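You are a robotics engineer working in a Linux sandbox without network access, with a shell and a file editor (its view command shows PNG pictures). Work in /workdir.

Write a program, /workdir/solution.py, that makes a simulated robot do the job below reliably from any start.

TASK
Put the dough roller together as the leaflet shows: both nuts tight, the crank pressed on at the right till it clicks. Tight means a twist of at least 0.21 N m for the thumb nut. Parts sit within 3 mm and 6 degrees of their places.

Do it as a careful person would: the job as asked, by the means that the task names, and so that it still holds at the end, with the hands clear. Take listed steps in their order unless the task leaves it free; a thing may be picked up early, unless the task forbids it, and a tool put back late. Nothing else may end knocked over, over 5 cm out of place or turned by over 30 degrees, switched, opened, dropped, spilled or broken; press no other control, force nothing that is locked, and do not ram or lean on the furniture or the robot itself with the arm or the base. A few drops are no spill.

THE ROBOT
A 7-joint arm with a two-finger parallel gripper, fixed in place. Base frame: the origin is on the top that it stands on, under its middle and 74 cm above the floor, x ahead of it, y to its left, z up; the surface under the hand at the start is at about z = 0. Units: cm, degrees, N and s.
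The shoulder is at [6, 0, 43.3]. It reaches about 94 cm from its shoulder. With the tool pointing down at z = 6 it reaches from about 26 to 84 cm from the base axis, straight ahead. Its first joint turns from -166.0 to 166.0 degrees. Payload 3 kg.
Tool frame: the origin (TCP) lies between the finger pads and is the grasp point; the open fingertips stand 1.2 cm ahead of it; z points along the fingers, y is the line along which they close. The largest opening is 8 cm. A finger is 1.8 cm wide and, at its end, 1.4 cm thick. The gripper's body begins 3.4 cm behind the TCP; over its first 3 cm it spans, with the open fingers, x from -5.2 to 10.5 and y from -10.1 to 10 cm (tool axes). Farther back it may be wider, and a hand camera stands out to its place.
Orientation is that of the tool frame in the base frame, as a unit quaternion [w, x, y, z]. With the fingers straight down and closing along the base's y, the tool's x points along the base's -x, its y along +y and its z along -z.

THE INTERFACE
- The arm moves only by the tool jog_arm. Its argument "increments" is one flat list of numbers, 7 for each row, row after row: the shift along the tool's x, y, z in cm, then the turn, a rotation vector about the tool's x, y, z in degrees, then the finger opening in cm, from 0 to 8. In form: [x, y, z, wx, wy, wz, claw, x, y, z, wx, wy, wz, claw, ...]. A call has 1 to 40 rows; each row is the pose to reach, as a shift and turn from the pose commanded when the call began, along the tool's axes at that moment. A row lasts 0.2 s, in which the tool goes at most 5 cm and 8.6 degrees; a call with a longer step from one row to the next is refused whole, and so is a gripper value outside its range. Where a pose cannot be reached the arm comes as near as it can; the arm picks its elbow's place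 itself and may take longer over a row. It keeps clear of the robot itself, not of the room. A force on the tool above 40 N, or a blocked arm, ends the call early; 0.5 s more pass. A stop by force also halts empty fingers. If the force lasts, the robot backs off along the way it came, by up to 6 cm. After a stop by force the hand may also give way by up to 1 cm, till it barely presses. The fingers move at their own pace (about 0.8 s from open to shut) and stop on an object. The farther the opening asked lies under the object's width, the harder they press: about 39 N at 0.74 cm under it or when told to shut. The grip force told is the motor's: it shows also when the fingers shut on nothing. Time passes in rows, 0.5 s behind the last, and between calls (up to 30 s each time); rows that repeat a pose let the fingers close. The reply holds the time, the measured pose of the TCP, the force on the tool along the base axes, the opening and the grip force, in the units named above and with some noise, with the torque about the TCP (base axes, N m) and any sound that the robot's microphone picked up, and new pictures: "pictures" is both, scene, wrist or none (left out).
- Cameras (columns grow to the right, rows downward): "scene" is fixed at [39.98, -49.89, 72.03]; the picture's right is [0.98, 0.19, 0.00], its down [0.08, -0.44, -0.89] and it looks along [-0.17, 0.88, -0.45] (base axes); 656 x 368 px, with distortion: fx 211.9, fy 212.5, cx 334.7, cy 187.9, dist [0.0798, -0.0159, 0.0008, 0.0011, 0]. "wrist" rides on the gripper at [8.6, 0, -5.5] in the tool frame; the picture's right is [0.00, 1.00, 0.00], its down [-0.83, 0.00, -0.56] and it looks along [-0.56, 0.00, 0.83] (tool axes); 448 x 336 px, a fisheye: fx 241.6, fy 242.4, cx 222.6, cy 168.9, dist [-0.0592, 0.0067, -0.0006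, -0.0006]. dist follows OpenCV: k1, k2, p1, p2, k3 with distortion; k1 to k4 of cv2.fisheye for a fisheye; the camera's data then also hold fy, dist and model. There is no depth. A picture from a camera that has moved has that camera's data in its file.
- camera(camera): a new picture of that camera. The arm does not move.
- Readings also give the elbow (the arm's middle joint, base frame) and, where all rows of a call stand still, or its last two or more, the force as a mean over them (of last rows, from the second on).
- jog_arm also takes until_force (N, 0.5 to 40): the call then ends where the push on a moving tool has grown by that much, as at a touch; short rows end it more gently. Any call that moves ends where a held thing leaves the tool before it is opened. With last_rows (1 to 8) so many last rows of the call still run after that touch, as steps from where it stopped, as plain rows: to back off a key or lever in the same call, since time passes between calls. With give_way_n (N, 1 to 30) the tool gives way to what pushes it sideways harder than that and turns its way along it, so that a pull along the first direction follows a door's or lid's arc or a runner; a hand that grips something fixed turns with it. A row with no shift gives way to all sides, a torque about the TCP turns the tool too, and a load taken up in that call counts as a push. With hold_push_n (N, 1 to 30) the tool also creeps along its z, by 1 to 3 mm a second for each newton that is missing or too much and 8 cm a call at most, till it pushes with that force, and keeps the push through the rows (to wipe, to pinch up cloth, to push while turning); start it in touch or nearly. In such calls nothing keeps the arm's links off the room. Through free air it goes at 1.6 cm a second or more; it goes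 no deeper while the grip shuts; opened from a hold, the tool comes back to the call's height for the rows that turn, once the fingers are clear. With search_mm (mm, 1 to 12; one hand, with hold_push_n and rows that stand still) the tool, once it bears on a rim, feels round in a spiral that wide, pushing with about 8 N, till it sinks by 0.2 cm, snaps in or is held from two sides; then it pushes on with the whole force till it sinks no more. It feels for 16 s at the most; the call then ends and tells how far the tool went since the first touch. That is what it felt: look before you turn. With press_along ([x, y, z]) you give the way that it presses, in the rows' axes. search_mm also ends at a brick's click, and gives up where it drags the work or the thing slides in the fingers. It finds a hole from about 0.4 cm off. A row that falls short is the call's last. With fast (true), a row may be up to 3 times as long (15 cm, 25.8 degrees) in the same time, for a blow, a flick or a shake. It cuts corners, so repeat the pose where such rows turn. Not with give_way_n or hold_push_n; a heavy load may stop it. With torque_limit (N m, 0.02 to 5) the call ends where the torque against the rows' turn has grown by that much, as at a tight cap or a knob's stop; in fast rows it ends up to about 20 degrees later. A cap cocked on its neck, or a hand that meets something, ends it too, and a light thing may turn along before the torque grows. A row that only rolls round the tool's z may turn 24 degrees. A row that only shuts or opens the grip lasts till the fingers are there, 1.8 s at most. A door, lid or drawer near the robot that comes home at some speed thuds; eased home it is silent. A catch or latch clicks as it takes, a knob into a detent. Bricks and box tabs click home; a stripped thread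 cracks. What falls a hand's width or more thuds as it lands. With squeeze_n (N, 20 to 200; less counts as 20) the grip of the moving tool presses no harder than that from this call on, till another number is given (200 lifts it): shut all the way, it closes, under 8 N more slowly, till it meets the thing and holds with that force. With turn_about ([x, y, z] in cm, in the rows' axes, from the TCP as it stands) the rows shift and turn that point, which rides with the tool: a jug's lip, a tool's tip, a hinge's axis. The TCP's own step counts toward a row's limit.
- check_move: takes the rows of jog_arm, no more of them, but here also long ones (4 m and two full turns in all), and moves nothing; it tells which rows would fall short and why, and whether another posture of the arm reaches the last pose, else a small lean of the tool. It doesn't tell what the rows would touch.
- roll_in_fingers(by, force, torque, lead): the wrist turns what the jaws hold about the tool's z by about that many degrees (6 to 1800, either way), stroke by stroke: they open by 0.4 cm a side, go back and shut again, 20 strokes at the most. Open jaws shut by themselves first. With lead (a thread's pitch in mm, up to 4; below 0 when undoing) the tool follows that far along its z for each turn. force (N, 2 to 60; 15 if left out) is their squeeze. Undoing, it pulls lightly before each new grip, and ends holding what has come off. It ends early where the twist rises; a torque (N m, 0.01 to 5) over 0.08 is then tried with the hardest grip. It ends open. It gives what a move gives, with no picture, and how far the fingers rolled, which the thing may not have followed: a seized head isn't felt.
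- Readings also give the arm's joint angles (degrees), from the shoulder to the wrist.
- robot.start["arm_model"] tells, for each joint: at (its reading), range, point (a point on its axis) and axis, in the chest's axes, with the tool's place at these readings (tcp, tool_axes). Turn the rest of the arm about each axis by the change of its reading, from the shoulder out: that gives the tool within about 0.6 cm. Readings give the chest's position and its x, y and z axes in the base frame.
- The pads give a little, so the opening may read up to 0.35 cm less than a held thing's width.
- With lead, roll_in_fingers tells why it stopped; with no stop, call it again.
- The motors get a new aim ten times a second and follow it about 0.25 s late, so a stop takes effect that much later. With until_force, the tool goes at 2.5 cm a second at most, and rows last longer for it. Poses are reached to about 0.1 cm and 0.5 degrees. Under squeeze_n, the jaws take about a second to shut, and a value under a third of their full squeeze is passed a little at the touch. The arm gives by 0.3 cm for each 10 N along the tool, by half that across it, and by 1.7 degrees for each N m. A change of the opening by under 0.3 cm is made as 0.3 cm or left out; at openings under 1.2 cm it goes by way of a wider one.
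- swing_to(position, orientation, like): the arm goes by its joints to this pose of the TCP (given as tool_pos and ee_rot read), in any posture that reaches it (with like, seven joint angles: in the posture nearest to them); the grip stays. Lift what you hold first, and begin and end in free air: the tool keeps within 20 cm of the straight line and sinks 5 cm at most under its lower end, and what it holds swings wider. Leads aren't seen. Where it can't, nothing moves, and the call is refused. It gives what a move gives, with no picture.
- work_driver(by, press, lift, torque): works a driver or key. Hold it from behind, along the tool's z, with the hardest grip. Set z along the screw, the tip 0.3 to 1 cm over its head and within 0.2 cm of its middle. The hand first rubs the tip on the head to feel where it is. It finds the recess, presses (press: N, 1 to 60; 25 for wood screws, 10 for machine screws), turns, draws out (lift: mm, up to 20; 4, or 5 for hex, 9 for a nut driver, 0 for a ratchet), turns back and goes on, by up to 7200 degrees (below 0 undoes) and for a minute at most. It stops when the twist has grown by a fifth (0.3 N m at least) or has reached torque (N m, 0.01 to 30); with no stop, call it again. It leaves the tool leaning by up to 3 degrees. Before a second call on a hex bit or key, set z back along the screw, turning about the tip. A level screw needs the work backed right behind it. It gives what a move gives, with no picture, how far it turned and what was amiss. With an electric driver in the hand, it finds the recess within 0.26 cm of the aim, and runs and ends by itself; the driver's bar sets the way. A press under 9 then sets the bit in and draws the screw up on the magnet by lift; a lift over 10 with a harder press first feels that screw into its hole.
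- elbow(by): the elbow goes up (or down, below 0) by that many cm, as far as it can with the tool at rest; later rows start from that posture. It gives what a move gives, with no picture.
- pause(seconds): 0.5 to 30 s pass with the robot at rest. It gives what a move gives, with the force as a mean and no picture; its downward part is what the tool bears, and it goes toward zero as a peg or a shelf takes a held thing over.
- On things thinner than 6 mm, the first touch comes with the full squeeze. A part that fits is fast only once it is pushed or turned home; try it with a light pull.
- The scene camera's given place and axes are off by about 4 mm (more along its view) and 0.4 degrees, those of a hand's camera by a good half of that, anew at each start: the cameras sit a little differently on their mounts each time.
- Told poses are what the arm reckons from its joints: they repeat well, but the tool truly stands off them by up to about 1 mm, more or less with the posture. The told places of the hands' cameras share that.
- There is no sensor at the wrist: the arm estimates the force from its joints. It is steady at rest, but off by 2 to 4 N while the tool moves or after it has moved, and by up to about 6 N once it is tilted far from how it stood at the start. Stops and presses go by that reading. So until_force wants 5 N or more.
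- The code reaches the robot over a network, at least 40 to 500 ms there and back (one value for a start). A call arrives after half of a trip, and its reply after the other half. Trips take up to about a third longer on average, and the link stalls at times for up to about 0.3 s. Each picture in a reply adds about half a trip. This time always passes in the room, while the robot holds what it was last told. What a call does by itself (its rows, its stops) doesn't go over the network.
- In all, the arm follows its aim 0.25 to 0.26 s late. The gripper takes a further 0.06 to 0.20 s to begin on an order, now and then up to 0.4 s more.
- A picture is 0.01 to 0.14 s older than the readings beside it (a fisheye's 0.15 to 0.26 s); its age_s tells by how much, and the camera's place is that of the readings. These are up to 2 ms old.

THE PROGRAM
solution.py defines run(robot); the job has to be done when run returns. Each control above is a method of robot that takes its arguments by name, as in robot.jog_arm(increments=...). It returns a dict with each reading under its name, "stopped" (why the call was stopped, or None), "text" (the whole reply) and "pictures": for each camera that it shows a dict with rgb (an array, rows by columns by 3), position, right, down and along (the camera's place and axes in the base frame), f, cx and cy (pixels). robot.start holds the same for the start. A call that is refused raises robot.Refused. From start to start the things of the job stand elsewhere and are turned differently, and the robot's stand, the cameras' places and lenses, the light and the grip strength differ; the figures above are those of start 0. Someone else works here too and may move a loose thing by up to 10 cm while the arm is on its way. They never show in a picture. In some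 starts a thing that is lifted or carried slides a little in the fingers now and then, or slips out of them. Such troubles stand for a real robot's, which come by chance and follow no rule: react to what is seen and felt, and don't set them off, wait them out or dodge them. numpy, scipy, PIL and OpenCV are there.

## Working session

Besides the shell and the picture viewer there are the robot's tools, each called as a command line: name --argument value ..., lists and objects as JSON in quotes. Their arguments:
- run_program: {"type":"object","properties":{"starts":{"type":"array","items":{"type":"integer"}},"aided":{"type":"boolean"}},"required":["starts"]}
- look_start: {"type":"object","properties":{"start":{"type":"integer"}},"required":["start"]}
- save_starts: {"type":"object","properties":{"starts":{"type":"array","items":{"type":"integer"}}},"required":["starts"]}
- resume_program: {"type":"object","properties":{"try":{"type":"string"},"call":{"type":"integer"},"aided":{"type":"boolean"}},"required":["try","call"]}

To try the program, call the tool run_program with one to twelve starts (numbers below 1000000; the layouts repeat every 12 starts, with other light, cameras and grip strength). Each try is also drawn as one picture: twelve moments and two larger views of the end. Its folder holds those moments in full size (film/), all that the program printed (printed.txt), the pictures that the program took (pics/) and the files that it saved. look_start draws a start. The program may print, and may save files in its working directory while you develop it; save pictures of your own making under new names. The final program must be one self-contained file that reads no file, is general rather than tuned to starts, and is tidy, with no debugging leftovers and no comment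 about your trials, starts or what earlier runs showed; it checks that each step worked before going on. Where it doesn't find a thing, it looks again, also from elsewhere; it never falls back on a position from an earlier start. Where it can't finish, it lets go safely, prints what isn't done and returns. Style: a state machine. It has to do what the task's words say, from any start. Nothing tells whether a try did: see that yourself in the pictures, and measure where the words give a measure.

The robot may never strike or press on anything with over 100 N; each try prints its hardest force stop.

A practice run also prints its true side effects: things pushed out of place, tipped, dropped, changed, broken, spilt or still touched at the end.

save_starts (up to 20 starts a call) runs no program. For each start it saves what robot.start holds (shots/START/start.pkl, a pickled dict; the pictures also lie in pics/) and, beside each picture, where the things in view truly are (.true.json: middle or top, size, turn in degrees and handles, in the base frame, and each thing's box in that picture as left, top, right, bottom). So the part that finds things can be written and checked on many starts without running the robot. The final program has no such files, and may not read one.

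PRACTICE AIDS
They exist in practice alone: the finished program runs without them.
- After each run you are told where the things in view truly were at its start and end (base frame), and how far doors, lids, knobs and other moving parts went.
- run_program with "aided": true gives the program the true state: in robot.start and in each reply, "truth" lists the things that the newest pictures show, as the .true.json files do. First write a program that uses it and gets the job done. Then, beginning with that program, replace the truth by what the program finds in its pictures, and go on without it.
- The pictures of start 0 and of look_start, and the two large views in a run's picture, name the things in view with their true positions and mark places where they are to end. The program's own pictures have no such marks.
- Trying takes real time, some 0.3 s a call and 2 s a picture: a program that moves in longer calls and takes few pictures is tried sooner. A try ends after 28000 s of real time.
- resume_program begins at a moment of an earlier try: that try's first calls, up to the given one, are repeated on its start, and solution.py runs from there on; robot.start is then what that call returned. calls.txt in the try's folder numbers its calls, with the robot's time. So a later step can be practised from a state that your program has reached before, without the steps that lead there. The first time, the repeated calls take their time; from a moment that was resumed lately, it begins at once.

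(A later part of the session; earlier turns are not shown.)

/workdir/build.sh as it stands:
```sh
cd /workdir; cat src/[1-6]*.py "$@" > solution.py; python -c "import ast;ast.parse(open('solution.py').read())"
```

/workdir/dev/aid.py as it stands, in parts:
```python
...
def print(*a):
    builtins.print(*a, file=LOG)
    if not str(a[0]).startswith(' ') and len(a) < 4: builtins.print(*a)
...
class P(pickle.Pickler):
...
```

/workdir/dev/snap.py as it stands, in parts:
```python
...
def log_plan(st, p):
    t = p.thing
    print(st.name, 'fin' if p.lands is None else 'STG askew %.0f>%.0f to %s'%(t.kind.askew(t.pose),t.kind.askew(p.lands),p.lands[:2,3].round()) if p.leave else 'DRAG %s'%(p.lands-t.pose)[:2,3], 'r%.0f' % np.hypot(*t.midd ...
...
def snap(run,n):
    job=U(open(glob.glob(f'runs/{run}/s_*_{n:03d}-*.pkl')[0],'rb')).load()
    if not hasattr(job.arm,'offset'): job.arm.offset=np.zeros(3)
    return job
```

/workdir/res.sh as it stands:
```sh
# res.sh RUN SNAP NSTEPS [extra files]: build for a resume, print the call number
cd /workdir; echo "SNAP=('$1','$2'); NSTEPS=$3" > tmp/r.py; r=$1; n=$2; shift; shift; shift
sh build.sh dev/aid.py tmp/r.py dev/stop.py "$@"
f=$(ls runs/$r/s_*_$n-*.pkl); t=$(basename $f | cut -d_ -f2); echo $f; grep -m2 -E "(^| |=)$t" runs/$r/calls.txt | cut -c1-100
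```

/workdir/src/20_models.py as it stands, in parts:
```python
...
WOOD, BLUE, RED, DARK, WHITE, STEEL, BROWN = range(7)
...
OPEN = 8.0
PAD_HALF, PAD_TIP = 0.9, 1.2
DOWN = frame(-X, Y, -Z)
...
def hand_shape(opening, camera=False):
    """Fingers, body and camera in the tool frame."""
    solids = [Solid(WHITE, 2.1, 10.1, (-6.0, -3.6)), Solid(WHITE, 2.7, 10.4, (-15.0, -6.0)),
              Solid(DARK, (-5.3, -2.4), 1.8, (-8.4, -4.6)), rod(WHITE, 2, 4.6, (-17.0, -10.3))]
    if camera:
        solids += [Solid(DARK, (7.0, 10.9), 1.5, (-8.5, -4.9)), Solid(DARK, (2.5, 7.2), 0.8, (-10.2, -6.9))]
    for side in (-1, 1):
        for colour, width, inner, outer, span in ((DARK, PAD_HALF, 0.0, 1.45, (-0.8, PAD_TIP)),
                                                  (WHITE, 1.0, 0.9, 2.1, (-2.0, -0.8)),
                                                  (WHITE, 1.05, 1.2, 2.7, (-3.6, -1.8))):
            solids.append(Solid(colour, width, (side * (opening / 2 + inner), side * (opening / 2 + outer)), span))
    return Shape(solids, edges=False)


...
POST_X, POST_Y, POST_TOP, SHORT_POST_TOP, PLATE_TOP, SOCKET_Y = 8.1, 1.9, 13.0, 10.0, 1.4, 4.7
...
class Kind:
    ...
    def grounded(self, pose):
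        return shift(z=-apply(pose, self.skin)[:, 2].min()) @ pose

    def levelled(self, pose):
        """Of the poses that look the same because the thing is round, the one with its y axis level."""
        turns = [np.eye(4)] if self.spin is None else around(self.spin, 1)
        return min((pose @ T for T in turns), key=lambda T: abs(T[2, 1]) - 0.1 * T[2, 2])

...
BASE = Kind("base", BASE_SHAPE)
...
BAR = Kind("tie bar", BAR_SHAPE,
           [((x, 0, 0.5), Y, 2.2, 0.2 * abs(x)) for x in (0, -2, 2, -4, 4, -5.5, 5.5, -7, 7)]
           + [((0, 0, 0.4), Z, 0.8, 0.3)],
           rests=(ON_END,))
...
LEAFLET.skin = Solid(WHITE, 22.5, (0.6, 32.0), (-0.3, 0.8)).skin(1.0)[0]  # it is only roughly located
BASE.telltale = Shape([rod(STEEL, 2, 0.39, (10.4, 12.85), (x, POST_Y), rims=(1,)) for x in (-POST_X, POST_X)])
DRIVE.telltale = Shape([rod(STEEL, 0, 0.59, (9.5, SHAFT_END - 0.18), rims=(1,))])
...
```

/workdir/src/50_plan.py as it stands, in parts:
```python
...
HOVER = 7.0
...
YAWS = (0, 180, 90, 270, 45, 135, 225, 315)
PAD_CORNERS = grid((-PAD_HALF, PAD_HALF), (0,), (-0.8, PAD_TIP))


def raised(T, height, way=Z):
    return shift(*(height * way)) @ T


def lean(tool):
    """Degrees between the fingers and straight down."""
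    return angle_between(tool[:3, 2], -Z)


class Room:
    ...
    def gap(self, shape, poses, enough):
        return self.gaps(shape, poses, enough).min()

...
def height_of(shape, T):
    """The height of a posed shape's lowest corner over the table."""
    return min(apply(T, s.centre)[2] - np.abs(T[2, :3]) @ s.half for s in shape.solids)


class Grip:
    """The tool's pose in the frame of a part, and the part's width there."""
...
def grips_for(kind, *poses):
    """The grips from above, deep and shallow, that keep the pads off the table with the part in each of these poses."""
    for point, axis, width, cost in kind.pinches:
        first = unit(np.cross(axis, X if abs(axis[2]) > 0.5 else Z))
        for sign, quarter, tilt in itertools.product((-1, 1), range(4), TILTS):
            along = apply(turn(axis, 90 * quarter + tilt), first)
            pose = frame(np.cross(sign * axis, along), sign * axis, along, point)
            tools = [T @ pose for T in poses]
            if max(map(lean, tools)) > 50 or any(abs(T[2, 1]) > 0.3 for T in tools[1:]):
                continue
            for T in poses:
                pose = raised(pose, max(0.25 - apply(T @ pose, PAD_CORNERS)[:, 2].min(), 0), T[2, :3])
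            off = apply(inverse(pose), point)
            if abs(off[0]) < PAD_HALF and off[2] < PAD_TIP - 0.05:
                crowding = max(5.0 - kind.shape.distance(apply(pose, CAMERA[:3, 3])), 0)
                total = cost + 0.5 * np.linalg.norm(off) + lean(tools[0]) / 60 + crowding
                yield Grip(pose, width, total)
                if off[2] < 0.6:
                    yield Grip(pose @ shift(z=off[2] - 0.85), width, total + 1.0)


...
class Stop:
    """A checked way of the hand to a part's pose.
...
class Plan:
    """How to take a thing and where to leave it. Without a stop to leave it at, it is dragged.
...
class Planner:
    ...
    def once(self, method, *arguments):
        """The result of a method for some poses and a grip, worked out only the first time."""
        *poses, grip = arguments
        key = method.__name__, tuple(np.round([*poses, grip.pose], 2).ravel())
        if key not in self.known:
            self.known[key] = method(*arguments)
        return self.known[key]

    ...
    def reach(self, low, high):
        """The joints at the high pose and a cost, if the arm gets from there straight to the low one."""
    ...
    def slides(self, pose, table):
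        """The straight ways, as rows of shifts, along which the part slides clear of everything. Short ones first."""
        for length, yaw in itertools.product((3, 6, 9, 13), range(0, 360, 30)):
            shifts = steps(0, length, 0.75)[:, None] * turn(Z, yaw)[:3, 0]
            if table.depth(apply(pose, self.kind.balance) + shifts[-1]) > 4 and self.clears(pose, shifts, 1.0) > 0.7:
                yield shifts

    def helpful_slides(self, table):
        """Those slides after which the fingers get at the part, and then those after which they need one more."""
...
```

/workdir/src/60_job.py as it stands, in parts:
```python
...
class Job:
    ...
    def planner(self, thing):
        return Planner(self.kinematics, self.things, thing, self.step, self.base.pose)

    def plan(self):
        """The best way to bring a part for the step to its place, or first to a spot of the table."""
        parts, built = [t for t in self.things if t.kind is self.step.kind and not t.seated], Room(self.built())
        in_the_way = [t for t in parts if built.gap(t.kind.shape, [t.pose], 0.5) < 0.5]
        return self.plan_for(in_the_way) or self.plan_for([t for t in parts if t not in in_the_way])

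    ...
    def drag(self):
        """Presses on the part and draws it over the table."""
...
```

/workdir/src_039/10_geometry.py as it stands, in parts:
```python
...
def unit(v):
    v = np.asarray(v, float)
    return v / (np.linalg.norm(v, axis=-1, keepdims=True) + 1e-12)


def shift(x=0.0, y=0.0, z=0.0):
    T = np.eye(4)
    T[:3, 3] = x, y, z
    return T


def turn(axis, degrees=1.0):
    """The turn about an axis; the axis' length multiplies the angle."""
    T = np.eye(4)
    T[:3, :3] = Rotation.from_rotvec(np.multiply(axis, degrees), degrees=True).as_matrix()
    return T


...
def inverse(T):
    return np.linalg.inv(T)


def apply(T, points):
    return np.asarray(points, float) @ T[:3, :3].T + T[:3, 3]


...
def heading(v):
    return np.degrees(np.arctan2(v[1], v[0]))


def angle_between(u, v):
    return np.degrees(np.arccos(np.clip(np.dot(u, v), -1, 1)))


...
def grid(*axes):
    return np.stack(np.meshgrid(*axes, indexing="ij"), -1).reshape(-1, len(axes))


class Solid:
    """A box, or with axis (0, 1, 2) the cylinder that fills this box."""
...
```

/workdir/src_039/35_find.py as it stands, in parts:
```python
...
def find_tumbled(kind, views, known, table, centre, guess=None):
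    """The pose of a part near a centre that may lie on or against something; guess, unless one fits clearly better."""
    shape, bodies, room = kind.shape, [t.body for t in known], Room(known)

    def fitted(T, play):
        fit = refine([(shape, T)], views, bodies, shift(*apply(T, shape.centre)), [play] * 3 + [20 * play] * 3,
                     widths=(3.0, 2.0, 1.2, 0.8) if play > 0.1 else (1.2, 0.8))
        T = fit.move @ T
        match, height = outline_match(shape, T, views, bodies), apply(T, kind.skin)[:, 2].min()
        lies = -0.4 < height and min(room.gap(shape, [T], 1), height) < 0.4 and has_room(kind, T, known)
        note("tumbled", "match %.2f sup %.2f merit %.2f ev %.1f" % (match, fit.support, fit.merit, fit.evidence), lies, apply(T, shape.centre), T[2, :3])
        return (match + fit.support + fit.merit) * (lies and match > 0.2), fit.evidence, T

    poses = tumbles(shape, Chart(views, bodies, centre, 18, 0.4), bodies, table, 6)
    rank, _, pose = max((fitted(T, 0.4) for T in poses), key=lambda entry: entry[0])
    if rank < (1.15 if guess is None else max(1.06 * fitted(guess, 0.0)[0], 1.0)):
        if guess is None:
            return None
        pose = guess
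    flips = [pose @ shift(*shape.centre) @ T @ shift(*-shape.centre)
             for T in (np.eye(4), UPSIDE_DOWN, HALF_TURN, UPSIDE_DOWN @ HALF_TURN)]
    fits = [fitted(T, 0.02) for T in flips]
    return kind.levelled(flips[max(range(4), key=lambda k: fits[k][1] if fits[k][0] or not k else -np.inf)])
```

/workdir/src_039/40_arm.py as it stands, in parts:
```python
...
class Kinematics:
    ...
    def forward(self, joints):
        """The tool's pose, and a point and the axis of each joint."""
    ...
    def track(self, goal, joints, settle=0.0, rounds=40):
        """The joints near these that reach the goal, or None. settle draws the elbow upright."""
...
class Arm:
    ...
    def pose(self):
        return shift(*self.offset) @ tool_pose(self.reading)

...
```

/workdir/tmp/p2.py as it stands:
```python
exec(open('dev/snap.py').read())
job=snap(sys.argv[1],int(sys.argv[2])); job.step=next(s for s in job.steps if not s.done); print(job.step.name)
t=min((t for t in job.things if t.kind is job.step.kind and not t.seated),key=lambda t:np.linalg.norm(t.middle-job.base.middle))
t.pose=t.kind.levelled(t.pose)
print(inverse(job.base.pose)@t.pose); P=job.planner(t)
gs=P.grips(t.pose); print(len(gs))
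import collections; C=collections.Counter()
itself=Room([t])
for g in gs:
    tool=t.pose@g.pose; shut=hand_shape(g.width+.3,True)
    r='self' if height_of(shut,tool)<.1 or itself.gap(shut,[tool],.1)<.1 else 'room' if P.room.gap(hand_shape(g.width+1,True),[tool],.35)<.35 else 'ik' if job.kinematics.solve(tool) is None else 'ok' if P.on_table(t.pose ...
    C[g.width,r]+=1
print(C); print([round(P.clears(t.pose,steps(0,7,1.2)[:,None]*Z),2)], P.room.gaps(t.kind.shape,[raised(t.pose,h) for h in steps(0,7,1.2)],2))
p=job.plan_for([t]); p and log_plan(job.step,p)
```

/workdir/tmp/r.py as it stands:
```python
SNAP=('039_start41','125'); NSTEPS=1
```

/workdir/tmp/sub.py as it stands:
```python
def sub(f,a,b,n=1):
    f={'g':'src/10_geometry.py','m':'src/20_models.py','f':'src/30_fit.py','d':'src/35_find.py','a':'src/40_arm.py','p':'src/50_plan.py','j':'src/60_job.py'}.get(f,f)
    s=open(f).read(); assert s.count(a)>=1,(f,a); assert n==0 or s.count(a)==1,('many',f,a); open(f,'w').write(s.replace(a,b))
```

```bash
cd /workdir && grep -B3 -A3 "row 19" runs/041_start56/moves.txt | sed 's/the commanded pose.*//; s/  */ /g; s/.press_along[^}]*//' | cut -c1-170; grep -B4 -A22 "Trouble in 'grasp'" runs/041_start56/log.txt | grep -v "look" | cut -c1-120; cat > tmp/q.py <<'E'
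exec(open('dev/snap.py').read())
job=snap('041_start54',119); job.step=next(s for s in job.steps if not s.done)
t=[t for t in job.things if t.kind is BAR][0]; P=job.planner(t)
for x in job.things: 
    if not x.seated: print(x.kind.name,x.middle)
print(P.room.gap(BAR.shape,[t.pose],5))
print([s[-1] for s in P.slides(t.pose,job.table)])
print([s[-1] for s in P.helpful_slides(job.table)])
E
python tmp/q.py; python tmp/p2.py 041_start54 119
```

```text
245 t=541.9 jog_arm {} [ 72.71 -44.11 16.03] F [ 0.2 -1.1 0.2] T [ 0.14 -0.01 0.03] w 4.0 0.1 
246 t=545.5 jog_arm {'until_force': 10} [ 72.63 -44.07 8.67] F [ 1.4 -1.5 1.4] T [ 0.24 0.18 -0.12] w 4.0 0.0 
247 t=546.3 jog_arm {'pictures': 'wrist'} [ 72.64 -44.07 8.69] F [ 1.3 -1.4 1.4] T [ 0.22 0.16 -0.12] w 4.0 0.1 
248 t=551.4 jog_arm {'until_force': 8} [ 72.7 -44.2 2.19] F [ 0.9 -1.5 1.9] T [0.19 0.1 0.07] w 4.0 0.0 stopped in row 19: the force on the tool changed by as much as was
249 t=552.6 jog_arm {} [ 72.7 -44.2 2.19] F [ 1.2 -2.3 1.2] T [0.27 0.07 0.01] w 5.04 0.0 
250 t=555.8 jog_arm {'until_force': 15} [ 72.64 -44.1 8.59] F [ 0. -0.9 1. ] T [ 0.3 -0.15 -0.03] w 5.04 0.0 
251 t=557.5 jog_arm {} [ 72.57 -44.14 16.05] F [ 0.4 -1.7 -0.8] T [ 0.15 -0.11 -0.05] w 5.04 0.1 
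    verify top block sup 0.72 seen 81 [ 0.07  0.03  0.06 -0.01  0.18 -0.16] match 0.70
tie bar fin r85 w 2.2 [ 0.   -0.    1.61] lean 12 cam+1 short 0.0 cost 0.8 0.0 0.1
    locate tie bar sup 0.91 seen 179 [-0.04 -0.09  0.    0.    0.   -0.1 ] match 0.81
Trouble in 'grasp': stopped in row 19: the force on the tool changed by as much as was asked; the commanded pose now lie
    base  sup 0.69 seen 999 [-0.05 -0.07  0.01 -0.01 -0.01  0.04] 
    locate leaflet sup 0.47 seen 323 [-0.03 -0.07  0.   -0.    0.    0.13] match 0.74
    locate thumb nut sup 0.95 seen 41 [-0.   -0.02  0.    0.    0.   -0.  ] match 0.93
    locate thumb nut sup 0.94 seen 18 [-0.01 -0.07  0.    0.    0.   -0.  ] match 0.89
    locate tie bar sup 0.45 seen 145 [-0.69 -1.72  0.    0.    0.   -1.9 ] match 0.45
    locate crank sup 0.60 seen 111 [-0.   -0.05 -0.    0.    0.    0.34] match 0.53
    locate roller rest sup 0.53 seen 240 [-0.02 -0.04  0.    0.    0.    0.02] match 0.47
tie bar fin r85 w 2.2 [ 0.   -0.    1.74] lean 32 cam+1 short 0.0 cost 1.2 0.0 0.1
    locate tie bar sup 0.39 seen 160 [-0.02 -0.03 -0.   -0.   -0.    0.38] match 0.43
Trouble in 'approach': the tie bar is not where it was
    base  sup 0.68 seen 986 [-0.01  0.01  0.04 -0.01 -0.01  0.01] 
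    locate leaflet sup 0.48 seen 323 [ 0.01  0.02  0.   -0.    0.   -0.09] match 0.74
    locate thumb nut sup 0.95 seen 41 [ 0.  0.  0.  0.  0. -0.] match 0.93
stand [ 4.8   4.15 21.1 ]
base [ 41.77 -32.63   7.17]
leaflet [ 69.95 -23.2   12.86]
thumb nut [ 55.01 -62.1    0.8 ]
thumb nut [ 51.85 -66.43   0.8 ]
crank [ 43.78 -60.25   1.09]
roller rest [28.82 -8.99  0.8 ]
tie bar [ 56.23 -47.74   0.49]
1.9507586870413298
[array([3., 0., 0.]), array([2.6, 1.5, 0. ]), array([1.5, 2.6, 0. ]), array([-2.6, -1.5,  0. ]), array([-1.5, -2.6,  0. ]), array([-0., -3.,  0.]), array([ 1.5, -2.6,  0. ]), array([ 2.6, -1.5,  0. ]), array([6., 0., 0.]), array([5.2, 3. , 0. ]), array([-3. , -5.2,  0. ]), array([-0., -6.,  0.]), array([ 3. , -5.2,  0. ]), array([ 5.2, -3. ,  0. ]), array([9., 0., 0.]), array([7.79, 4.5 , 0.  ]), array([-0., -9.,  0.]), array([ 4.5 , -7.79,  0.  ]), array([ 7.79, -4.5 ,  0.  ]), array([13.,  0.,  0.]), array([11.26,  6.5 ,  0.  ]), array([  6.5 , -11.26,   0.  ]), array([11.26, -6.5 ,  0.  ])]
[]
tie bar
[[-1.   -0.08  0.01 20.89]
 [ 0.08 -0.99  0.09 -0.87]
 [ 0.    0.09  1.   -0.01]
 [ 0.    0.    0.    1.  ]]
198
Counter({(2.2, 'self'): 198})
[np.float64(0.0)] [1.95 1.9  2.   2.   2.   1.02 0.3 ]
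```

```bash
cd /workdir && grep -n "def dragged" -A26 src/50_plan.py; cat src/10_geometry.py | sed -n 1,140p
```

```text
324:    def dragged(self, table):
325-        """A plan that draws the part into the open under the shut fingertips."""
326-        start, hand = self.thing.pose, hand_shape(0.0, True)
327-        skin, middle = apply(start, self.kind.skin), apply(start, self.kind.balance)
328-        top = np.r_[middle[:2], skin[np.linalg.norm((skin - middle)[:, :2], axis=1) < 1.2, 2].max()]
329-        strokes = ((shifts, tilt, yaw) for shifts in itertools.islice(self.helpful_slides(table), 24)
330-                   for tilt in (0, 15, -15, 28) for yaw in YAWS)
331-        for shifts, tilt, yaw in strokes:
332-            tool = turn(Z, heading(top)) @ turn(Y, -tilt) @ turn(Z, yaw) @ DOWN
333-            tool = shift(*top - apply(tool, (0, 0, PAD_TIP))) @ tool
334-            end = shift(*shifts[-1]) @ tool
335-            way = [shift(*s) @ tool for s in shifts] + [raised(T, h) for T in (tool, end) for h in (2, 4, HOVER)]
336-            if self.room.gap(hand, way, 0.4) >= 0.4 and self.reach(end, raised(tool, HOVER))[0] is not None:
337-                joints, cost = self.reach(tool, raised(tool, HOVER))
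338-                if joints is not None:
339-                    return Plan(self.thing, Grip(inverse(start) @ tool, 0.0, 0.0),
340-                                Stop(start, HOVER * Z, joints, 0.0, cost), None, shift(*shifts[-1]) @ start)
341-        return None
342-
343-
344-class Table:
345-    """The part of the table's top that the views show."""
346-
347-    def __init__(self, views, things, centre):
348-        chart = Chart(views, [t.body for t in things], centre, 50, 1.0)
349-        patches, _ = ndimage.label(ndimage.binary_opening(chart.level(0, WOOD) > 0.6, np.ones((3, 3))))
350-        parts = np.float32([t.middle[:2] for t in things if t.kind not in (STAND, LEAFLET)])
import copy
import functools
import itertools

import cv2
import numpy as np
from scipy import ndimage
from scipy.spatial.transform import Rotation

# ---------------------------------------------------------------- geometry

X, Y, Z = np.eye(3)


def unit(v):
    v = np.asarray(v, float)
    return v / (np.linalg.norm(v, axis=-1, keepdims=True) + 1e-12)


def shift(x=0.0, y=0.0, z=0.0):
    T = np.eye(4)
    T[:3, 3] = x, y, z
    return T


def turn(axis, degrees=1.0):
    """The turn about an axis; the axis' length multiplies the angle."""
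    T = np.eye(4)
    T[:3, :3] = Rotation.from_rotvec(np.multiply(axis, degrees), degrees=True).as_matrix()
    return T


def frame(x_axis, y_axis, z_axis, origin=(0, 0, 0)):
    T = shift(*origin)
    T[:3, :3] = Rotation.from_matrix(np.array([x_axis, y_axis, z_axis], float).T).as_matrix()
    return T


def inverse(T):
    return np.linalg.inv(T)


def apply(T, points):
    return np.asarray(points, float) @ T[:3, :3].T + T[:3, 3]


def as_step(T):
    """A pose as six numbers: shift in cm and rotation vector in degrees."""
    return np.r_[T[:3, 3], Rotation.from_matrix(T[:3, :3]).as_rotvec(degrees=True)]


def from_step(step):
    return shift(*step[:3]) @ turn(step[3:])


def apart(A, B):
    """Distance and angle between two poses."""
    step = as_step(inverse(A) @ B)
    return np.linalg.norm(step[:3]), np.linalg.norm(step[3:])


def heading(v):
    return np.degrees(np.arctan2(v[1], v[0]))


def angle_between(u, v):
    return np.degrees(np.arccos(np.clip(np.dot(u, v), -1, 1)))


def steps(low, high, pitch):
    """Evenly spread values from low to high, no farther apart than pitch."""
    return np.linspace(low, high, int(np.ceil((high - low) / pitch - 1e-6)) + 1)


def grid(*axes):
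    return np.stack(np.meshgrid(*axes, indexing="ij"), -1).reshape(-1, len(axes))


class Solid:
    """A box, or with axis (0, 1, 2) the cylinder that fills this box."""

    def __init__(self, colour, x, y, z, axis=None, rims=(-1, 1)):
        bounds = np.sort(np.array([(-b, b) if np.isscalar(b) else b for b in (x, y, z)], float))
        self.colour, self.axis, self.rims = colour, axis, rims
        self.centre, self.half = bounds.mean(1), (bounds[:, 1] - bounds[:, 0]) / 2
        if axis is not None:
            self.across = [i for i in range(3) if i != axis]
            self.radius = self.half[self.across[0]]

    def distance(self, points):
        """Signed distance of points from the surface."""
        q = np.abs(points - self.centre) - self.half
        if self.axis is not None:
            radial = np.linalg.norm((points - self.centre)[..., self.across], axis=-1)
            q = np.stack([radial - self.radius, q[..., self.axis]], -1)
        return np.linalg.norm(np.maximum(q, 0), axis=-1) + np.minimum(q.max(-1), 0)

    def entry(self, origin, rays, grow=0.0):
        """How far along each ray it enters the solid; inf where it misses."""
        o = origin - self.centre
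        d = np.where(np.abs(rays) < 1e-9, 1e-9, rays)
        a, b = (-self.half - grow - o) / d, (self.half + grow - o) / d
        near, far = np.minimum(a, b).max(1), np.maximum(a, b).min(1)
        if self.axis is not None:
            o, d = o[self.across], d[:, self.across]
            dd, od = (d * d).sum(1), d @ o
            square = od * od - dd * (o @ o - (self.radius + grow) ** 2)
            root = np.sqrt(np.maximum(square, 0))
            near = np.maximum(near, (-od - root) / dd)
            far = np.where(square > 0, np.minimum(far, (root - od) / dd), -np.inf)
        return np.where((near < far) & (near > 0), near, np.inf)

    def skin(self, pitch):
        """Points spread over the surface, and their normals."""
        points, normals = [], []
        if self.axis is None:
            for i, side in itertools.product(range(3), (-1, 1)):
                points.append(grid(*[[side * h] if j == i else steps(-h, h, pitch)
                                     for j, h in enumerate(self.half)]))
                normals.append(np.tile(side * np.eye(3)[i], (len(points[-1]), 1)))
        else:
            along, length = np.eye(3)[self.axis], self.half[self.axis]
            ring = circle(self.axis, self.radius, pitch)[0]
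            for h in steps(-length, length, pitch):
                points.append(ring + h * along)
                normals.append(ring / self.radius)
            for side, r in itertools.product((-1, 1), steps(0, self.radius, pitch)[:-1]):
                points.append(circle(self.axis, r, pitch)[0] + side * length * along)
                normals.append(np.tile(side * along, (len(points[-1]), 1)))
        return np.vstack(points) + self.centre, np.vstack(normals)


def rod(colour, axis, radius, span, at=(0.0, 0.0), rims=(-1, 1)):
    """A cylinder along an axis; at is its place along the other two."""
    bounds = [(c - radius, c + radius) for c in at]
    bounds.insert(axis, span)
    return Solid(colour, *bounds, axis=axis, rims=rims)


def circle(axis, radius, pitch):
```

```bash
cd /workdir && cat > tmp/e.py <<'E'
exec(open('tmp/sub.py').read())
s=open('src/50_plan.py').read()
a=s.index('    def dragged(self, table):'); b=s.index('            end = shift(*shifts[-1]) @ tool\n')
s=s[:a]+'''    def presses(self, way):
        """Poses of the shut fingertips on top of the part: over its middle, or nearer to the end that leads."""
        skin, middle = apply(self.thing.pose, self.kind.skin), apply(self.thing.pose, self.kind.balance)
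        for lead in (0, 2, 4, 7):
            near = skin[np.linalg.norm((skin - middle - lead * way)[:, :2], axis=1) < 1.3]
            for tilt, yaw in itertools.product((0, 15, -15, 28, 38), YAWS) if len(near) > 8 else ():
                tool = turn(Z, heading(middle)) @ turn(Y, -tilt) @ turn(Z, yaw) @ DOWN
                tips = apply(tool, FINGERTIPS)
                top, tip = near[near[:, 2] > near[:, 2].max() - 0.1], tips[tips[:, 2] < tips[:, 2].min() + 0.01]
                yield shift(*top.mean(0) - tip.mean(0)) @ tool

    def dragged(self, table):
        """A plan that draws the part into the open under the shut fingertips."""
        start, hand = self.thing.pose, hand_shape(0.0, True)
        slides = itertools.islice(self.helpful_slides(table), 24)
        for shifts, tool in ((shifts, tool) for shifts in slides for tool in self.presses(unit(shifts[-1]))):
'''+s[b:]
open('src/50_plan.py','w').write(s)
sub('p','''PAD_CORNERS = grid((-PAD_HALF, PAD_HALF), (0,), (-0.8, PAD_TIP))
''','''FINGERTIPS = grid((-PAD_HALF, PAD_HALF), (-PAD_THICKNESS, PAD_THICKNESS), (PAD_TIP,))
''')
sub('p','''        first = unit(np.cross(axis, X if abs(axis[2]) > 0.5 else Z))
''','''        first = unit(np.cross(axis, X if abs(axis[2]) > 0.5 else Z))
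        pads = grid((-PAD_HALF, PAD_HALF), np.multiply((-1, 1), width / 2 + PAD_THICKNESS), (-0.8, PAD_TIP))
''')
sub('p','apply(T @ pose, PAD_CORNERS)','apply(T @ pose, pads)')
sub('m','PAD_HALF, PAD_TIP = 0.9, 1.2','PAD_HALF, PAD_THICKNESS, PAD_TIP = 0.9, 1.45, 1.2')
sub('m','(DARK, PAD_HALF, 0.0, 1.45,','(DARK, PAD_HALF, 0.0, PAD_THICKNESS,')
sub('m','Solid(WHITE, 2.1, 10.1, (-6.0, -3.6))','Solid(WHITE, 2.1, 10.1, (-6.0, -3.5))')
sub('m','''BASE.telltale =''','''BASE.skin = np.vstack([BASE.skin, grid((-POST_X, POST_X), (-POST_Y,), (SHORT_POST_TOP + 0.25,))])  # the rounded tips
BASE.telltale =''')
sub('m','''    def levelled(self, pose):''','''    def settled(self, pose):
        """The pose laid flat on the table, if it nearly lies so."""
        rest = max(self.postures, key=lambda T: T[2, :3] @ pose[2, :3])
        up, about = pose[:3, :3] @ rest[2, :3], shift(*apply(pose, self.shape.centre))
        angle = angle_between(up, Z)
        return pose if angle > 12 else self.grounded(about @ turn(unit(np.cross(up, Z)), angle) @ inverse(about) @ pose)

    def levelled(self, pose):''')
sub('d','''    return kind.levelled(flips[max(range(4), key=lambda k: fits[k][1] if fits[k][0] or not k else -np.inf)])''',
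'''    pose = kind.levelled(flips[max(range(4), key=lambda k: fits[k][1] if fits[k][0] or not k else -np.inf)])
    return kind.settled(pose) if room.gap(shape, [pose], 0.5) >= 0.5 else pose''')
E
python tmp/e.py; grep -n PAD_CORNERS src/*.py; cat > tmp/q.py <<'E'
exec(open('dev/snap.py').read())
job=snap('041_start54',119); job.step=next(s for s in job.steps if not s.done)
t=[t for t in job.things if t.kind is BAR][0]; t.pose=BAR.settled(t.pose); print(t.pose)
log_plan(job.step,job.plan())
job=snap('041_start50',int(sorted(glob.glob('runs/041_start50/s_*-drag.pkl'))[0].split('_')[3][:3])); 
t=job.thing; p0=t.pose.copy()
for k in (0,3,6,8,10):
    t.pose=shift(*k*unit(t.middle*(1,1,0)))@p0; t0=time.time(); p=job.plan(); print(k,round(time.time()-t0)); p and log_plan(job.step,p); t.pose=p0
job=snap('039_start41',125); t=job.thing; p0=t.pose.copy()
for k in (0.5,1,1.5,2,2.5):
    t.pose=shift(k)@p0; t0=time.time(); p=job.plan(); print(k,round(time.time()-t0)); p and log_plan(job.step,p)
E
python tmp/q.py
```

```text
[[ -0.66  -0.75   0.    56.23]
 [  0.75  -0.66   0.   -47.74]
 [  0.     0.     1.     0.  ]
 [  0.     0.     0.     1.  ]]
tie bar fin r74 w 2.2 [0.   0.   1.45] lean 0 cam+0 short 0.0 out [0.  0.  3.5] cost 0.5 0.5 0.1
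0 5
tie bar DRAG [-6.  0.] r87 w 0.0 [-0.69 -0.18  2.54] lean 28 cam+0 short None out [0. 0. 7.] cost 0.0 0.0 0.0
3 11
tie bar DRAG [-7.79  4.5 ] r90 w 0.0 [1.13 0.36 2.54] lean 28 cam+0 short None out [0. 0. 7.] cost 0.0 0.8 0.0
6 9
tie bar DRAG [-7.79  4.5 ] r93 w 0.0 [5.84 0.92 2.54] lean 28 cam+0 short None out [0. 0. 7.] cost 0.0 0.0 0.0
8 10
tie bar DRAG [-7.79  4.5 ] r95 w 0.0 [5.84 0.92 2.54] lean 28 cam+0 short None out [0. 0. 7.] cost 0.0 1.7 0.0
10 13
0.5 18
left thumb nut fin r91 w 2.92 [-0.22 -0.13  2.02] lean 43 cam+1 short 0.0 out [0. 0. 7.] cost 2.0 3.7 0.0
1 20
left thumb nut DRAG [-1.5  2.6] r91 w 0.0 [-0.03 -0.01  3.1 ] lean 38 cam-1 short None out [0. 0. 7.] cost 0.0 1.4 0.0
1.5 21
left thumb nut DRAG [-1.5  2.6] r92 w 0.0 [-0.86  0.8   3.1 ] lean 38 cam-1 short None out [0. 0. 7.] cost 0.0 1.3 0.0
2 21
left thumb nut DRAG [-2.6  1.5] r92 w 0.0 [-1.16  0.26  3.1 ] lean 38 cam-1 short None out [0. 0. 7.] cost 0.0 1.4 0.0
2.5 48
```

```bash
cd /workdir && cat > tmp/q.py <<'E'
exec(open('dev/snap.py').read())
job=snap('039_start41',125); K=job.kinematics
print(K.low,K.high,K.zero); T,p,a=K.forward(np.zeros(7)); print(p,a,T)
from scipy.optimize import minimize
def parts(q,op):
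    T,points,axes=K.forward(q)
    hand=hand_shape(op,True)
    lows=[apply(T,s.centre)[2]-np.abs(T[2,:3])@s.half for s in hand.solids]
    balls=[apply(T,(0,0,-20))]+[points[5]+al*axes[4]+asd*axes[5] for al in (0,-8,-16,-24) for asd in (0,8)]
    return T,np.array(lows),np.array(balls)[:,2]
rng=np.random.default_rng(0)
for op in (0.0,8.0):
  res=[]
  for k in range(30):
    tipl=np.array([rng.choice([-.9,0,.9]),op/2+1.45,1.2])
    q0=np.array([0,75,0,40,0,20,0])+rng.normal(0,1,7)*[5,5,20,10,70,20,90]
    f=lambda q:-np.hypot(*(apply(K.forward(q)[0],tipl)-K.shoulder)[:2])
    def con(q):
        T,l,b=parts(q,op); z=apply(T,tipl)[2]
        return np.r_[l[:6]-0.8,l[6:]-1.0,b-6.7,1.6-z]
    r=minimize(f,np.clip(q0,K.low,K.high),method='SLSQP',bounds=list(zip(K.low+3,K.high-3)),constraints={'type':'ineq','fun':con},options={'maxiter':200})
    if con(r.x).min()>-0.02: res.append((r.fun,r.x,tipl))
  res.sort(key=lambda e:e[0])
  for fun,q,tl in res[:8]:
    T,l,b=parts(q,op); print(op,round(-fun,2),q.round(),tl,'lean %.0f'%lean(T),T[2,:3],l.round(1))
E
python tmp/q.py
```

```text
[-162.5  -97.5 -162.5    7.5 -162.5  -31.5 -207.5] [162.5  97.5 162.5 172.5 162.5 177.5 117.5] [ 16.33 -16.15 -44.37 147.16 -15.78  45.65 -15.74]
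[[  5.98   0.02  43.29]
 [  5.98   0.02  43.29]
 [  5.98   0.02  74.9 ]
 [ 14.23   0.02  74.9 ]
 [  5.99   0.02 113.31]
 [  5.99   0.02 113.31]
 [ -2.82   0.03 124.  ]] [[ 0.  0.  1.]
 [-0.  1.  0.]
 [ 0.  0.  1.]
 [ 0.  1.  0.]
 [ 0.  0.  1.]
 [ 0.  1.  0.]
 [ 0. -0.  1.]] [[  1.    -0.     0.    -2.81]
 [  0.     1.    -0.     0.02]
 [ -0.     0.     1.   134.  ]
 [  0.     0.     0.     1.  ]]
0.0 85.97 [ 7. 94.  5. 32. 79. 24. 63.] [-0.9   1.45  1.2 ] lean 55 [ 0.79  0.21 -0.58] [ 1.   1.9  0.8  4.1 10.8  8.5  1.   1.9  2.4  1.3  2.6  3.2]
0.0 85.97 [-5. 94.  5. 32. 79. 24. 63.] [-0.9   1.45  1.2 ] lean 55 [ 0.79  0.21 -0.58] [ 1.   1.9  0.8  4.1 10.8  8.5  1.   1.9  2.4  1.3  2.6  3.2]
0.0 85.97 [-7. 94.  5. 32. 79. 24. 63.] [-0.9   1.45  1.2 ] lean 55 [ 0.79  0.21 -0.58] [ 1.   1.9  0.8  4.1 10.8  8.5  1.   1.9  2.4  1.3  2.6  3.2]
0.0 85.92 [ -6.  94.  10.  34.  37.  19. 114.] [0.   1.45 1.2 ] lean 42 [ 0.67 -0.   -0.75] [ 3.7  5.2  2.4  7.1 10.8  9.3  1.   2.4  3.1  1.   2.4  3.1]
0.0 85.92 [  3.  94.  10.  34.  37.  19. 114.] [0.   1.45 1.2 ] lean 42 [ 0.67 -0.   -0.75] [ 3.7  5.2  2.4  7.1 10.8  9.3  1.   2.4  3.1  1.   2.4  3.1]
0.0 85.92 [  3.  94.  10.  34.  37.  19. 114.] [0.   1.45 1.2 ] lean 42 [ 0.67 -0.   -0.75] [ 3.7  5.2  2.4  7.1 10.8  9.3  1.   2.4  3.1  1.   2.4  3.1]
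0.0 85.6 [  4.  94.  -9.  33. -13.  21.  57.] [0.9  1.45 1.2 ] lean 34 [-0.52  0.21 -0.83] [2.5 4.2 7.4 7.9 0.8 4.5 1.  2.5 3.1 1.3 3.1 3.9]
0.0 85.6 [ -1.  94.  -9.  33. -13.  21.  57.] [0.9  1.45 1.2 ] lean 34 [-0.52  0.21 -0.83] [2.5 4.2 7.4 7.9 0.8 4.5 1.  2.5 3.1 1.3 3.1 3.9]
8.0 88.22 [-7. 94.  5. 32. 77. 31. 70.] [-0.9   5.45  1.2 ] lean 56 [ 0.83  0.06 -0.56] [ 2.4  3.3  0.8  4.4 11.2  8.6  1.   2.   2.5  1.5  2.6  3.1]
8.0 88.22 [ 5. 94.  5. 32. 77. 31. 70.] [-0.9   5.45  1.2 ] lean 56 [ 0.83  0.06 -0.56] [ 2.4  3.3  0.8  4.4 11.2  8.6  1.   2.   2.5  1.5  2.6  3.1]
8.0 88.04 [ -2.  94.  14.  33.  35.  27. 104.] [0.   5.45 1.2 ] lean 42 [ 0.67 -0.   -0.75] [ 3.7  5.2  2.4  7.1 10.8  9.3  1.   2.4  3.1  1.   2.4  3.1]
8.0 88.04 [  4.  94.  14.  33.  35.  27. 104.] [0.   5.45 1.2 ] lean 42 [ 0.67  0.   -0.75] [ 3.7  5.2  2.4  7.1 10.8  9.3  1.   2.4  3.1  1.   2.4  3.1]
8.0 88.04 [ -4.  94.  15.  33.  34.  27. 105.] [0.   5.45 1.2 ] lean 42 [ 0.67  0.   -0.75] [ 3.7  5.2  2.4  7.1 10.8  9.3  1.   2.4  3.1  1.   2.4  3.1]
8.0 87.5 [ -6.  94. -13.  31. -18.  32.  60.] [0.   5.45 1.2 ] lean 33 [-0.54  0.01 -0.84] [4.3 6.  7.7 8.7 0.8 4.5 1.  2.6 3.4 1.1 2.7 3.6]
8.0 87.5 [-15.  94. -13.  31. -18.  32.  60.] [0.   5.45 1.2 ] lean 33 [-0.54  0.01 -0.84] [4.3 6.  7.7 8.7 0.8 4.5 1.  2.6 3.4 1.1 2.7 3.6]
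8.0 87.44 [  8.  94. -14.  31. -19.  32.  67.] [0.9  5.45 1.2 ] lean 34 [-0.55  0.06 -0.83] [4.  5.7 7.8 8.6 0.8 4.5 1.  2.6 3.3 1.5 3.2 4. ]
```

```bash
cd /workdir && cat > tmp/e.py <<'E'
exec(open('tmp/sub.py').read())
s=open('src/50_plan.py').read()
a=s.index('    def presses(self, way):'); b=s.index('class Table:')
s=s[:a]+'''    def presses(self, way):
        """Grips that set a fingertip on top of the part, over its middle or nearer to the end that leads.

        They are made with shut fingers, or, to reach farther, with one of the open fingers."""
        skin, middle = apply(self.thing.pose, self.kind.skin), apply(self.thing.pose, self.kind.balance)
        front = ((skin - middle) @ way).max()
        stances = [(0.0, 0, tilt, yaw) for tilt in (0, 15, -15, 28) for yaw in YAWS]
        stances += itertools.product((OPEN,), (-25, 25, -40, 40), (34, 42), (0, 180))
        for lead, (claw, aside, tilt, yaw) in itertools.product({0, 0.45 * front, max(front - 2, 0)}, stances):
            off = np.linalg.norm((skin - middle - lead * way)[:, :2], axis=1)
            near = skin[off < off.min() + 0.8]
            tool = turn(Z, heading(middle - self.kinematics.shoulder) + aside) @ turn(Y, -tilt) @ turn(Z, yaw) @ DOWN
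            side = np.sign(tool[:3, 1] @ middle)
            tips = apply(tool, grid((-PAD_HALF, PAD_HALF), (side * (claw / 2 + 1.1), side * (5 * claw / 8 - 1.1 * (not claw))), (PAD_TIP,)))
            top, tip = near[near[:, 2] > near[:, 2].max() - 0.1], tips[tips[:, 2] < tips[:, 2].min() + 0.01]
            yield Grip(inverse(self.thing.pose) @ shift(*top.mean(0) - tip.mean(0)) @ tool, claw, 0.0)

    def dragged(self, table):
        """A plan that draws the part into the open under a fingertip."""
        start = self.thing.pose
        for shifts in itertools.islice(self.helpful_slides(table), 24):
            for grip in self.presses(unit(shifts[-1])):
                tool, end = start @ grip.pose, shift(*shifts[-1]) @ start @ grip.pose
                way = [shift(*s) @ tool for s in shifts] + [raised(T, h) for T in (tool, end) for h in (2, 4, HOVER)]
                if self.room.gap(hand_shape(grip.width, True), way, 0.4) >= 0.4:
                    joints, cost = self.once(self.reach_down, start, grip)
                    if joints is not None and self.kinematics.track(end, joints) is not None:
                        return Plan(self.thing, grip, Stop(start, HOVER * Z, joints, grip.width, cost), None,
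                                    shift(*shifts[-1]) @ start)
        return None

    def reach_down(self, pose, grip):
        return self.reach(pose @ grip.pose, raised(pose @ grip.pose, HOVER))


'''+s[b:]
s=s.replace("grid((-PAD_HALF, PAD_HALF), (side * (claw / 2 + 1.1), side * (5 * claw / 8 - 1.1 * (not claw))), (PAD_TIP,)))","grid((-PAD_HALF, PAD_HALF), (side * (claw / 2 + 1.0),) if claw else (-1.4, 1.4), (PAD_TIP,)))")
s=s.replace('''FINGERTIPS = grid((-PAD_HALF, PAD_HALF), (-PAD_THICKNESS, PAD_THICKNESS), (PAD_TIP,))
''','')
s=s.replace("{0, 0.45 * front, max(front - 2, 0)}","(0, 0.45 * front, max(front - 2, 0))")
open('src/50_plan.py','w').write(s)
E
python tmp/e.py; cat > tmp/q.py <<'E'
exec(open('dev/snap.py').read())
job=snap('039_start41',125); t=job.thing; p0=t.pose.copy()
for k in (2,3,4,4.5,5):
    t.pose=shift(k)@p0; t0=time.time(); p=job.planner(t).dragged(job.table); print(k,np.hypot(*(t.middle-job.kinematics.shoulder)[:2]),round(time.time()-t0)); 
    if p: log_plan(job.step,p); print(p.take.joints, job.kinematics.track(t.pose@p.grip.pose,p.take.joints))
E
python tmp/q.py
```

```text
2 86.19929021149623 2
left thumb nut DRAG [-2.6  1.5] r92 w 8.0 [-0.62 -4.96  3.1 ] lean 34 cam-1 short None out [0. 0. 7.] cost 0.0 0.6 0.0
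[  3.15  74.84  -9.73  58.45 -19.45  17.26  44.76] [  1.6   90.53  -9.39  39.49 -17.94  20.58  43.94]
3 87.19925573779132 2
left thumb nut DRAG [-3.  0.] r93 w 8.0 [-3.45  3.62  3.09] lean 42 cam-1 short None out [0. 0. 7.] cost 0.0 1.6 0.0
[ -6.37  77.86  18.49  57.51  23.36   9.66 -55.65] [ -2.64  95.27  17.59  34.5   20.77  15.23 -53.88]
4 88.19922204579647 4
left thumb nut DRAG [-5.2  3. ] r94 w 8.0 [-4.9   2.75  3.09] lean 42 cam-1 short None out [0. 0. 7.] cost 0.0 1.7 0.0
[ -6.19  76.78  14.83  54.48  39.65  23.89 -80.2 ] [ -2.81  96.24  13.24  28.6   35.35  30.   -75.31]
4.5 88.6992054846784 17
5 89.19918910922168 17
```

```bash
cd /workdir && cat > tmp/e.py <<'E'
exec(open('tmp/sub.py').read())
sub('p','''                if self.room.gap(hand_shape(grip.width, True), way, 0.4) >= 0.4:
''','''                hand = hand_shape(grip.width, True)
                if height_of(hand, tool) > 0.4 and self.room.gap(hand, way, 0.4) >= 0.4:
''')
E
python tmp/e.py; sed -i 's/(2,3,4,4.5,5)/(2,3,4,4.3,4.6)/' tmp/q.py; python tmp/q.py; ls runs/041_start50/s_* | sort -t_ -k3 -n | grep -A6 "tighten"
```

```text
2 86.19929021149623 2
left thumb nut DRAG [-2.6  1.5] r92 w 8.0 [-0.62 -4.96  3.1 ] lean 34 cam-1 short None out [0. 0. 7.] cost 0.0 0.6 0.0
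[  3.15  74.84  -9.73  58.45 -19.45  17.26  44.76] [  1.6   90.53  -9.39  39.49 -17.94  20.58  43.94]
3 87.19925573779132 2
left thumb nut DRAG [-3.  0.] r93 w 8.0 [-4.27  2.61  3.09] lean 42 cam+1 short None out [0. 0. 7.] cost 0.0 1.4 0.0
[-6.02 75.4  13.81 56.59 42.74 23.62 97.49] [ -3.63  91.27  12.78  37.33  39.97  27.05 100.02]
4 88.19922204579647 3
left thumb nut DRAG [-5.2  3. ] r94 w 8.0 [-4.9   2.75  3.09] lean 42 cam+1 short None out [0. 0. 7.] cost 0.0 2.7 0.0
[-5.23 76.62 13.11 54.23 42.16 24.46 98.86] [ -2.21  96.36  11.41  28.12  37.62  30.43 104.31]
4.3 88.49921208667004 14
4.6 88.79920219483449 15
runs/041_start50/s_949.0_126-tighten.pkl
runs/041_start50/s_960.9_127-finish_step.pkl
runs/041_start50/s_960.9_128-choose.pkl
runs/041_start50/s_960.9_129-recover.pkl
runs/041_start50/s_991.9_130-search.pkl
runs/041_start50/s_1006.3_131-choose.pkl
runs/041_start50/s_1006.3_132-recover.pkl
```

```bash
cd /workdir && cat > tmp/e.py <<'E'
exec(open('tmp/sub.py').read())
sub('p','(side * (claw / 2 + 1.0),)','(side * (claw / 2 + 1.2),)')
sub('p','(0, 0.45 * front, max(front - 2, 0))','(0, 0.45 * front, max(front - 2, 0.6 * front))')
sub('p','(-25, 25, -40, 40), (34, 42), (0, 180)','(-25, 25, -40, 40), (34, 42, 48), (0, 180)')
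E
python tmp/e.py; sed -i 's/(2,3,4,4.3,4.6)/(4,4.3,4.6,4.9)/' tmp/q.py; python tmp/q.py; cat > tmp/q2.py <<'E'
exec(open('dev/snap.py').read())
job=snap('041_start50',128); job.step=next(s for s in job.steps if not s.done); t0=time.time(); p=job.plan(); print(time.time()-t0); log_plan(job.step,p); print(np.hypot(*(p.thing.middle-job.kinematics.shoulder)[:2]))
E
python tmp/q2.py; sh res.sh 041_start50 128 1
```

```text
4 88.19922204579647 5
left thumb nut DRAG [-5.2  3. ] r94 w 8.0 [-5.07  2.86  3.09] lean 42 cam+1 short None out [0. 0. 7.] cost 0.0 2.1 0.0
[-5.28 76.26 13.34 54.97 42.28 24.05 98.61] [ -2.59  93.82  11.93  32.69  38.82  28.62 102.45]
4.3 88.49921208667004 5
left thumb nut DRAG [-5.2  3. ] r94 w 8.0 [-5.15  2.73  3.07] lean 48 cam+1 short None out [0. 0. 7.] cost 0.0 1.4 0.0
[-7.46 77.16 17.35 54.81 51.39 22.5  87.03] [-3.77 94.6  15.28 32.5  47.33 27.15 91.88]
4.6 88.79920219483449 9
left thumb nut DRAG [-6.  0.] r95 w 8.0 [-5.33  2.35  3.07] lean 48 cam+1 short None out [0. 0. 7.] cost 0.0 1.5 0.0
[-7.64 77.19 17.22 54.67 51.42 22.78 86.95] [-3.93 94.8  15.13 32.09 47.29 27.5  91.93]
4.9 89.09919236961015 28
7.432588815689087
left thumb nut DRAG [-6.5  11.26] r92 w 8.0 [ 2.32  2.13 -4.14] lean 42 cam-1 short None out [0. 0. 7.] cost 0.0 1.2 0.0
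87.73108290373519
runs/041_start50/s_960.9_128-choose.pkl
357 960.9 s jog_arm
```

```bash
cd /workdir && grep -A48 "Trouble in 'approach': the thumb" runs/041_start50/log.txt | cut -c1-120 | grep -v "locate [lcr]\|base"; cat >> tmp/q2.py <<'E'
print(p.thing.pose)
E
python tmp/q2.py
```

```text
Trouble in 'approach': the thumb nut is not where it was
    look 67 t=695
    look 68 t=698
    look 69 t=703
    look 70 t=706
    locate thumb nut sup 0.96 seen 18 [ 0.03 -0.01  0.    0.    0.   -0.  ] match 0.89
    locate thumb nut sup 0.96 seen 18 [ 0.01 -0.   -0.    0.    0.   -0.  ] match 0.89
    tumbled match 0.55 sup 0.81 merit 0.28 ev 0.8 True [ 70.71 -61.65   1.15] [ 0.92 -0.02  0.38]
    tumbled match 0.61 sup 0.96 merit 0.38 ev 1.5 True [ 69.74 -61.1    0.97] [-0.57  0.05  0.82]
    tumbled match 0.71 sup 0.79 merit 0.50 ev 2.5 True [ 68.97 -61.1    1.47] [-0.11 -0.99 -0.13]
    tumbled match 0.66 sup 0.53 merit 0.23 ev 0.1 True [ 70.12 -61.31   1.34] [ 0.76 -0.24  0.6 ]
    tumbled match 0.64 sup 0.95 merit 0.37 ev 1.4 True [ 69.2  -60.94   1.42] [ 0.28 -0.45  0.85]
    tumbled match 0.56 sup 0.63 merit 0.24 ev 0.3 True [ 70.21 -61.28   1.08] [0.36 0.41 0.84]
    tumbled match 0.71 sup 0.79 merit 0.50 ev 2.5 True [ 68.97 -61.1    1.47] [-0.11 -0.99 -0.13]
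    tumbled match 0.64 sup 0.86 merit 0.39 ev 1.5 True [ 68.97 -61.1    1.47] [-0.11  0.99  0.13]
    tumbled match 0.71 sup 0.79 merit 0.50 ev 2.5 True [ 68.97 -61.1    1.47] [ 0.11  0.99 -0.13]
    tumbled match 0.64 sup 0.86 merit 0.39 ev 1.5 True [ 68.97 -61.1    1.47] [ 0.11 -0.99  0.13]
right thumb nut fin r88 w 2.92 [-0.    0.    1.74] lean 32 cam-1 short 0.0 cost 0.9 0.6 0.0
    look 71 t=734
    locate thumb nut sup 0.87 seen 62 [-0.05  0.04  0.   -0.   -0.    0.  ] match 0.77
    width 2.87 2.92 43.3
    look 72 t=745
    held thumb nut sup 0.65 seen 43 [ 0.03  0.03 -0.01 -0.02 -0.03  0.01] match 0.59
    moved [ 0.03  0.03 -0.01 -0.02 -0.03  0.01]
    look 73 t=753
    held thumb nut sup 0.91 seen 32 [-0.36  0.01 -0.17  0.    0.52  0.  ] match 0.72
    moved [-0.14  0.    0.17  0.    0.52  0.  ]
    insert True [ 0.1  -0.02 -0.06] [3.6 0.3 1.8]
    look 74 t=761
    verify thumb nut sup 0.89 seen 53 [-0.05  0.09  0.08  0.01 -0.25  0.  ] match 0.81
    look 75 t=769
    nut  sup 0.91 seen 69 [-0.01  0.09  0.03 -0.02  0.    0.  ] 
    nut height 0.78 None 768.9
    rolled 1040.0 [-0.02 -0.05 -0.46]
    look 76 t=838
    nut  sup 0.89 seen 77 [-0.02 -0.07 -0.4   0.04 -0.06  0.  ] 
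    nut height 0.38 None 837.5
    rolled 1040.0 [-0.11  0.04 -0.39]
6.549738168716431
left thumb nut DRAG [-6.5  11.26] r92 w 8.0 [ 2.32  2.13 -4.14] lean 42 cam-1 short None out [0. 0. 7.] cost 0.0 1.2 0.0
87.73108290373519
[[ -0.09  -0.74  -0.66  69.5 ]
 [ -0.09   0.67  -0.74 -60.51]
 [  0.99  -0.01  -0.13   1.58]
 [  0.     0.     0.     1.  ]]
```

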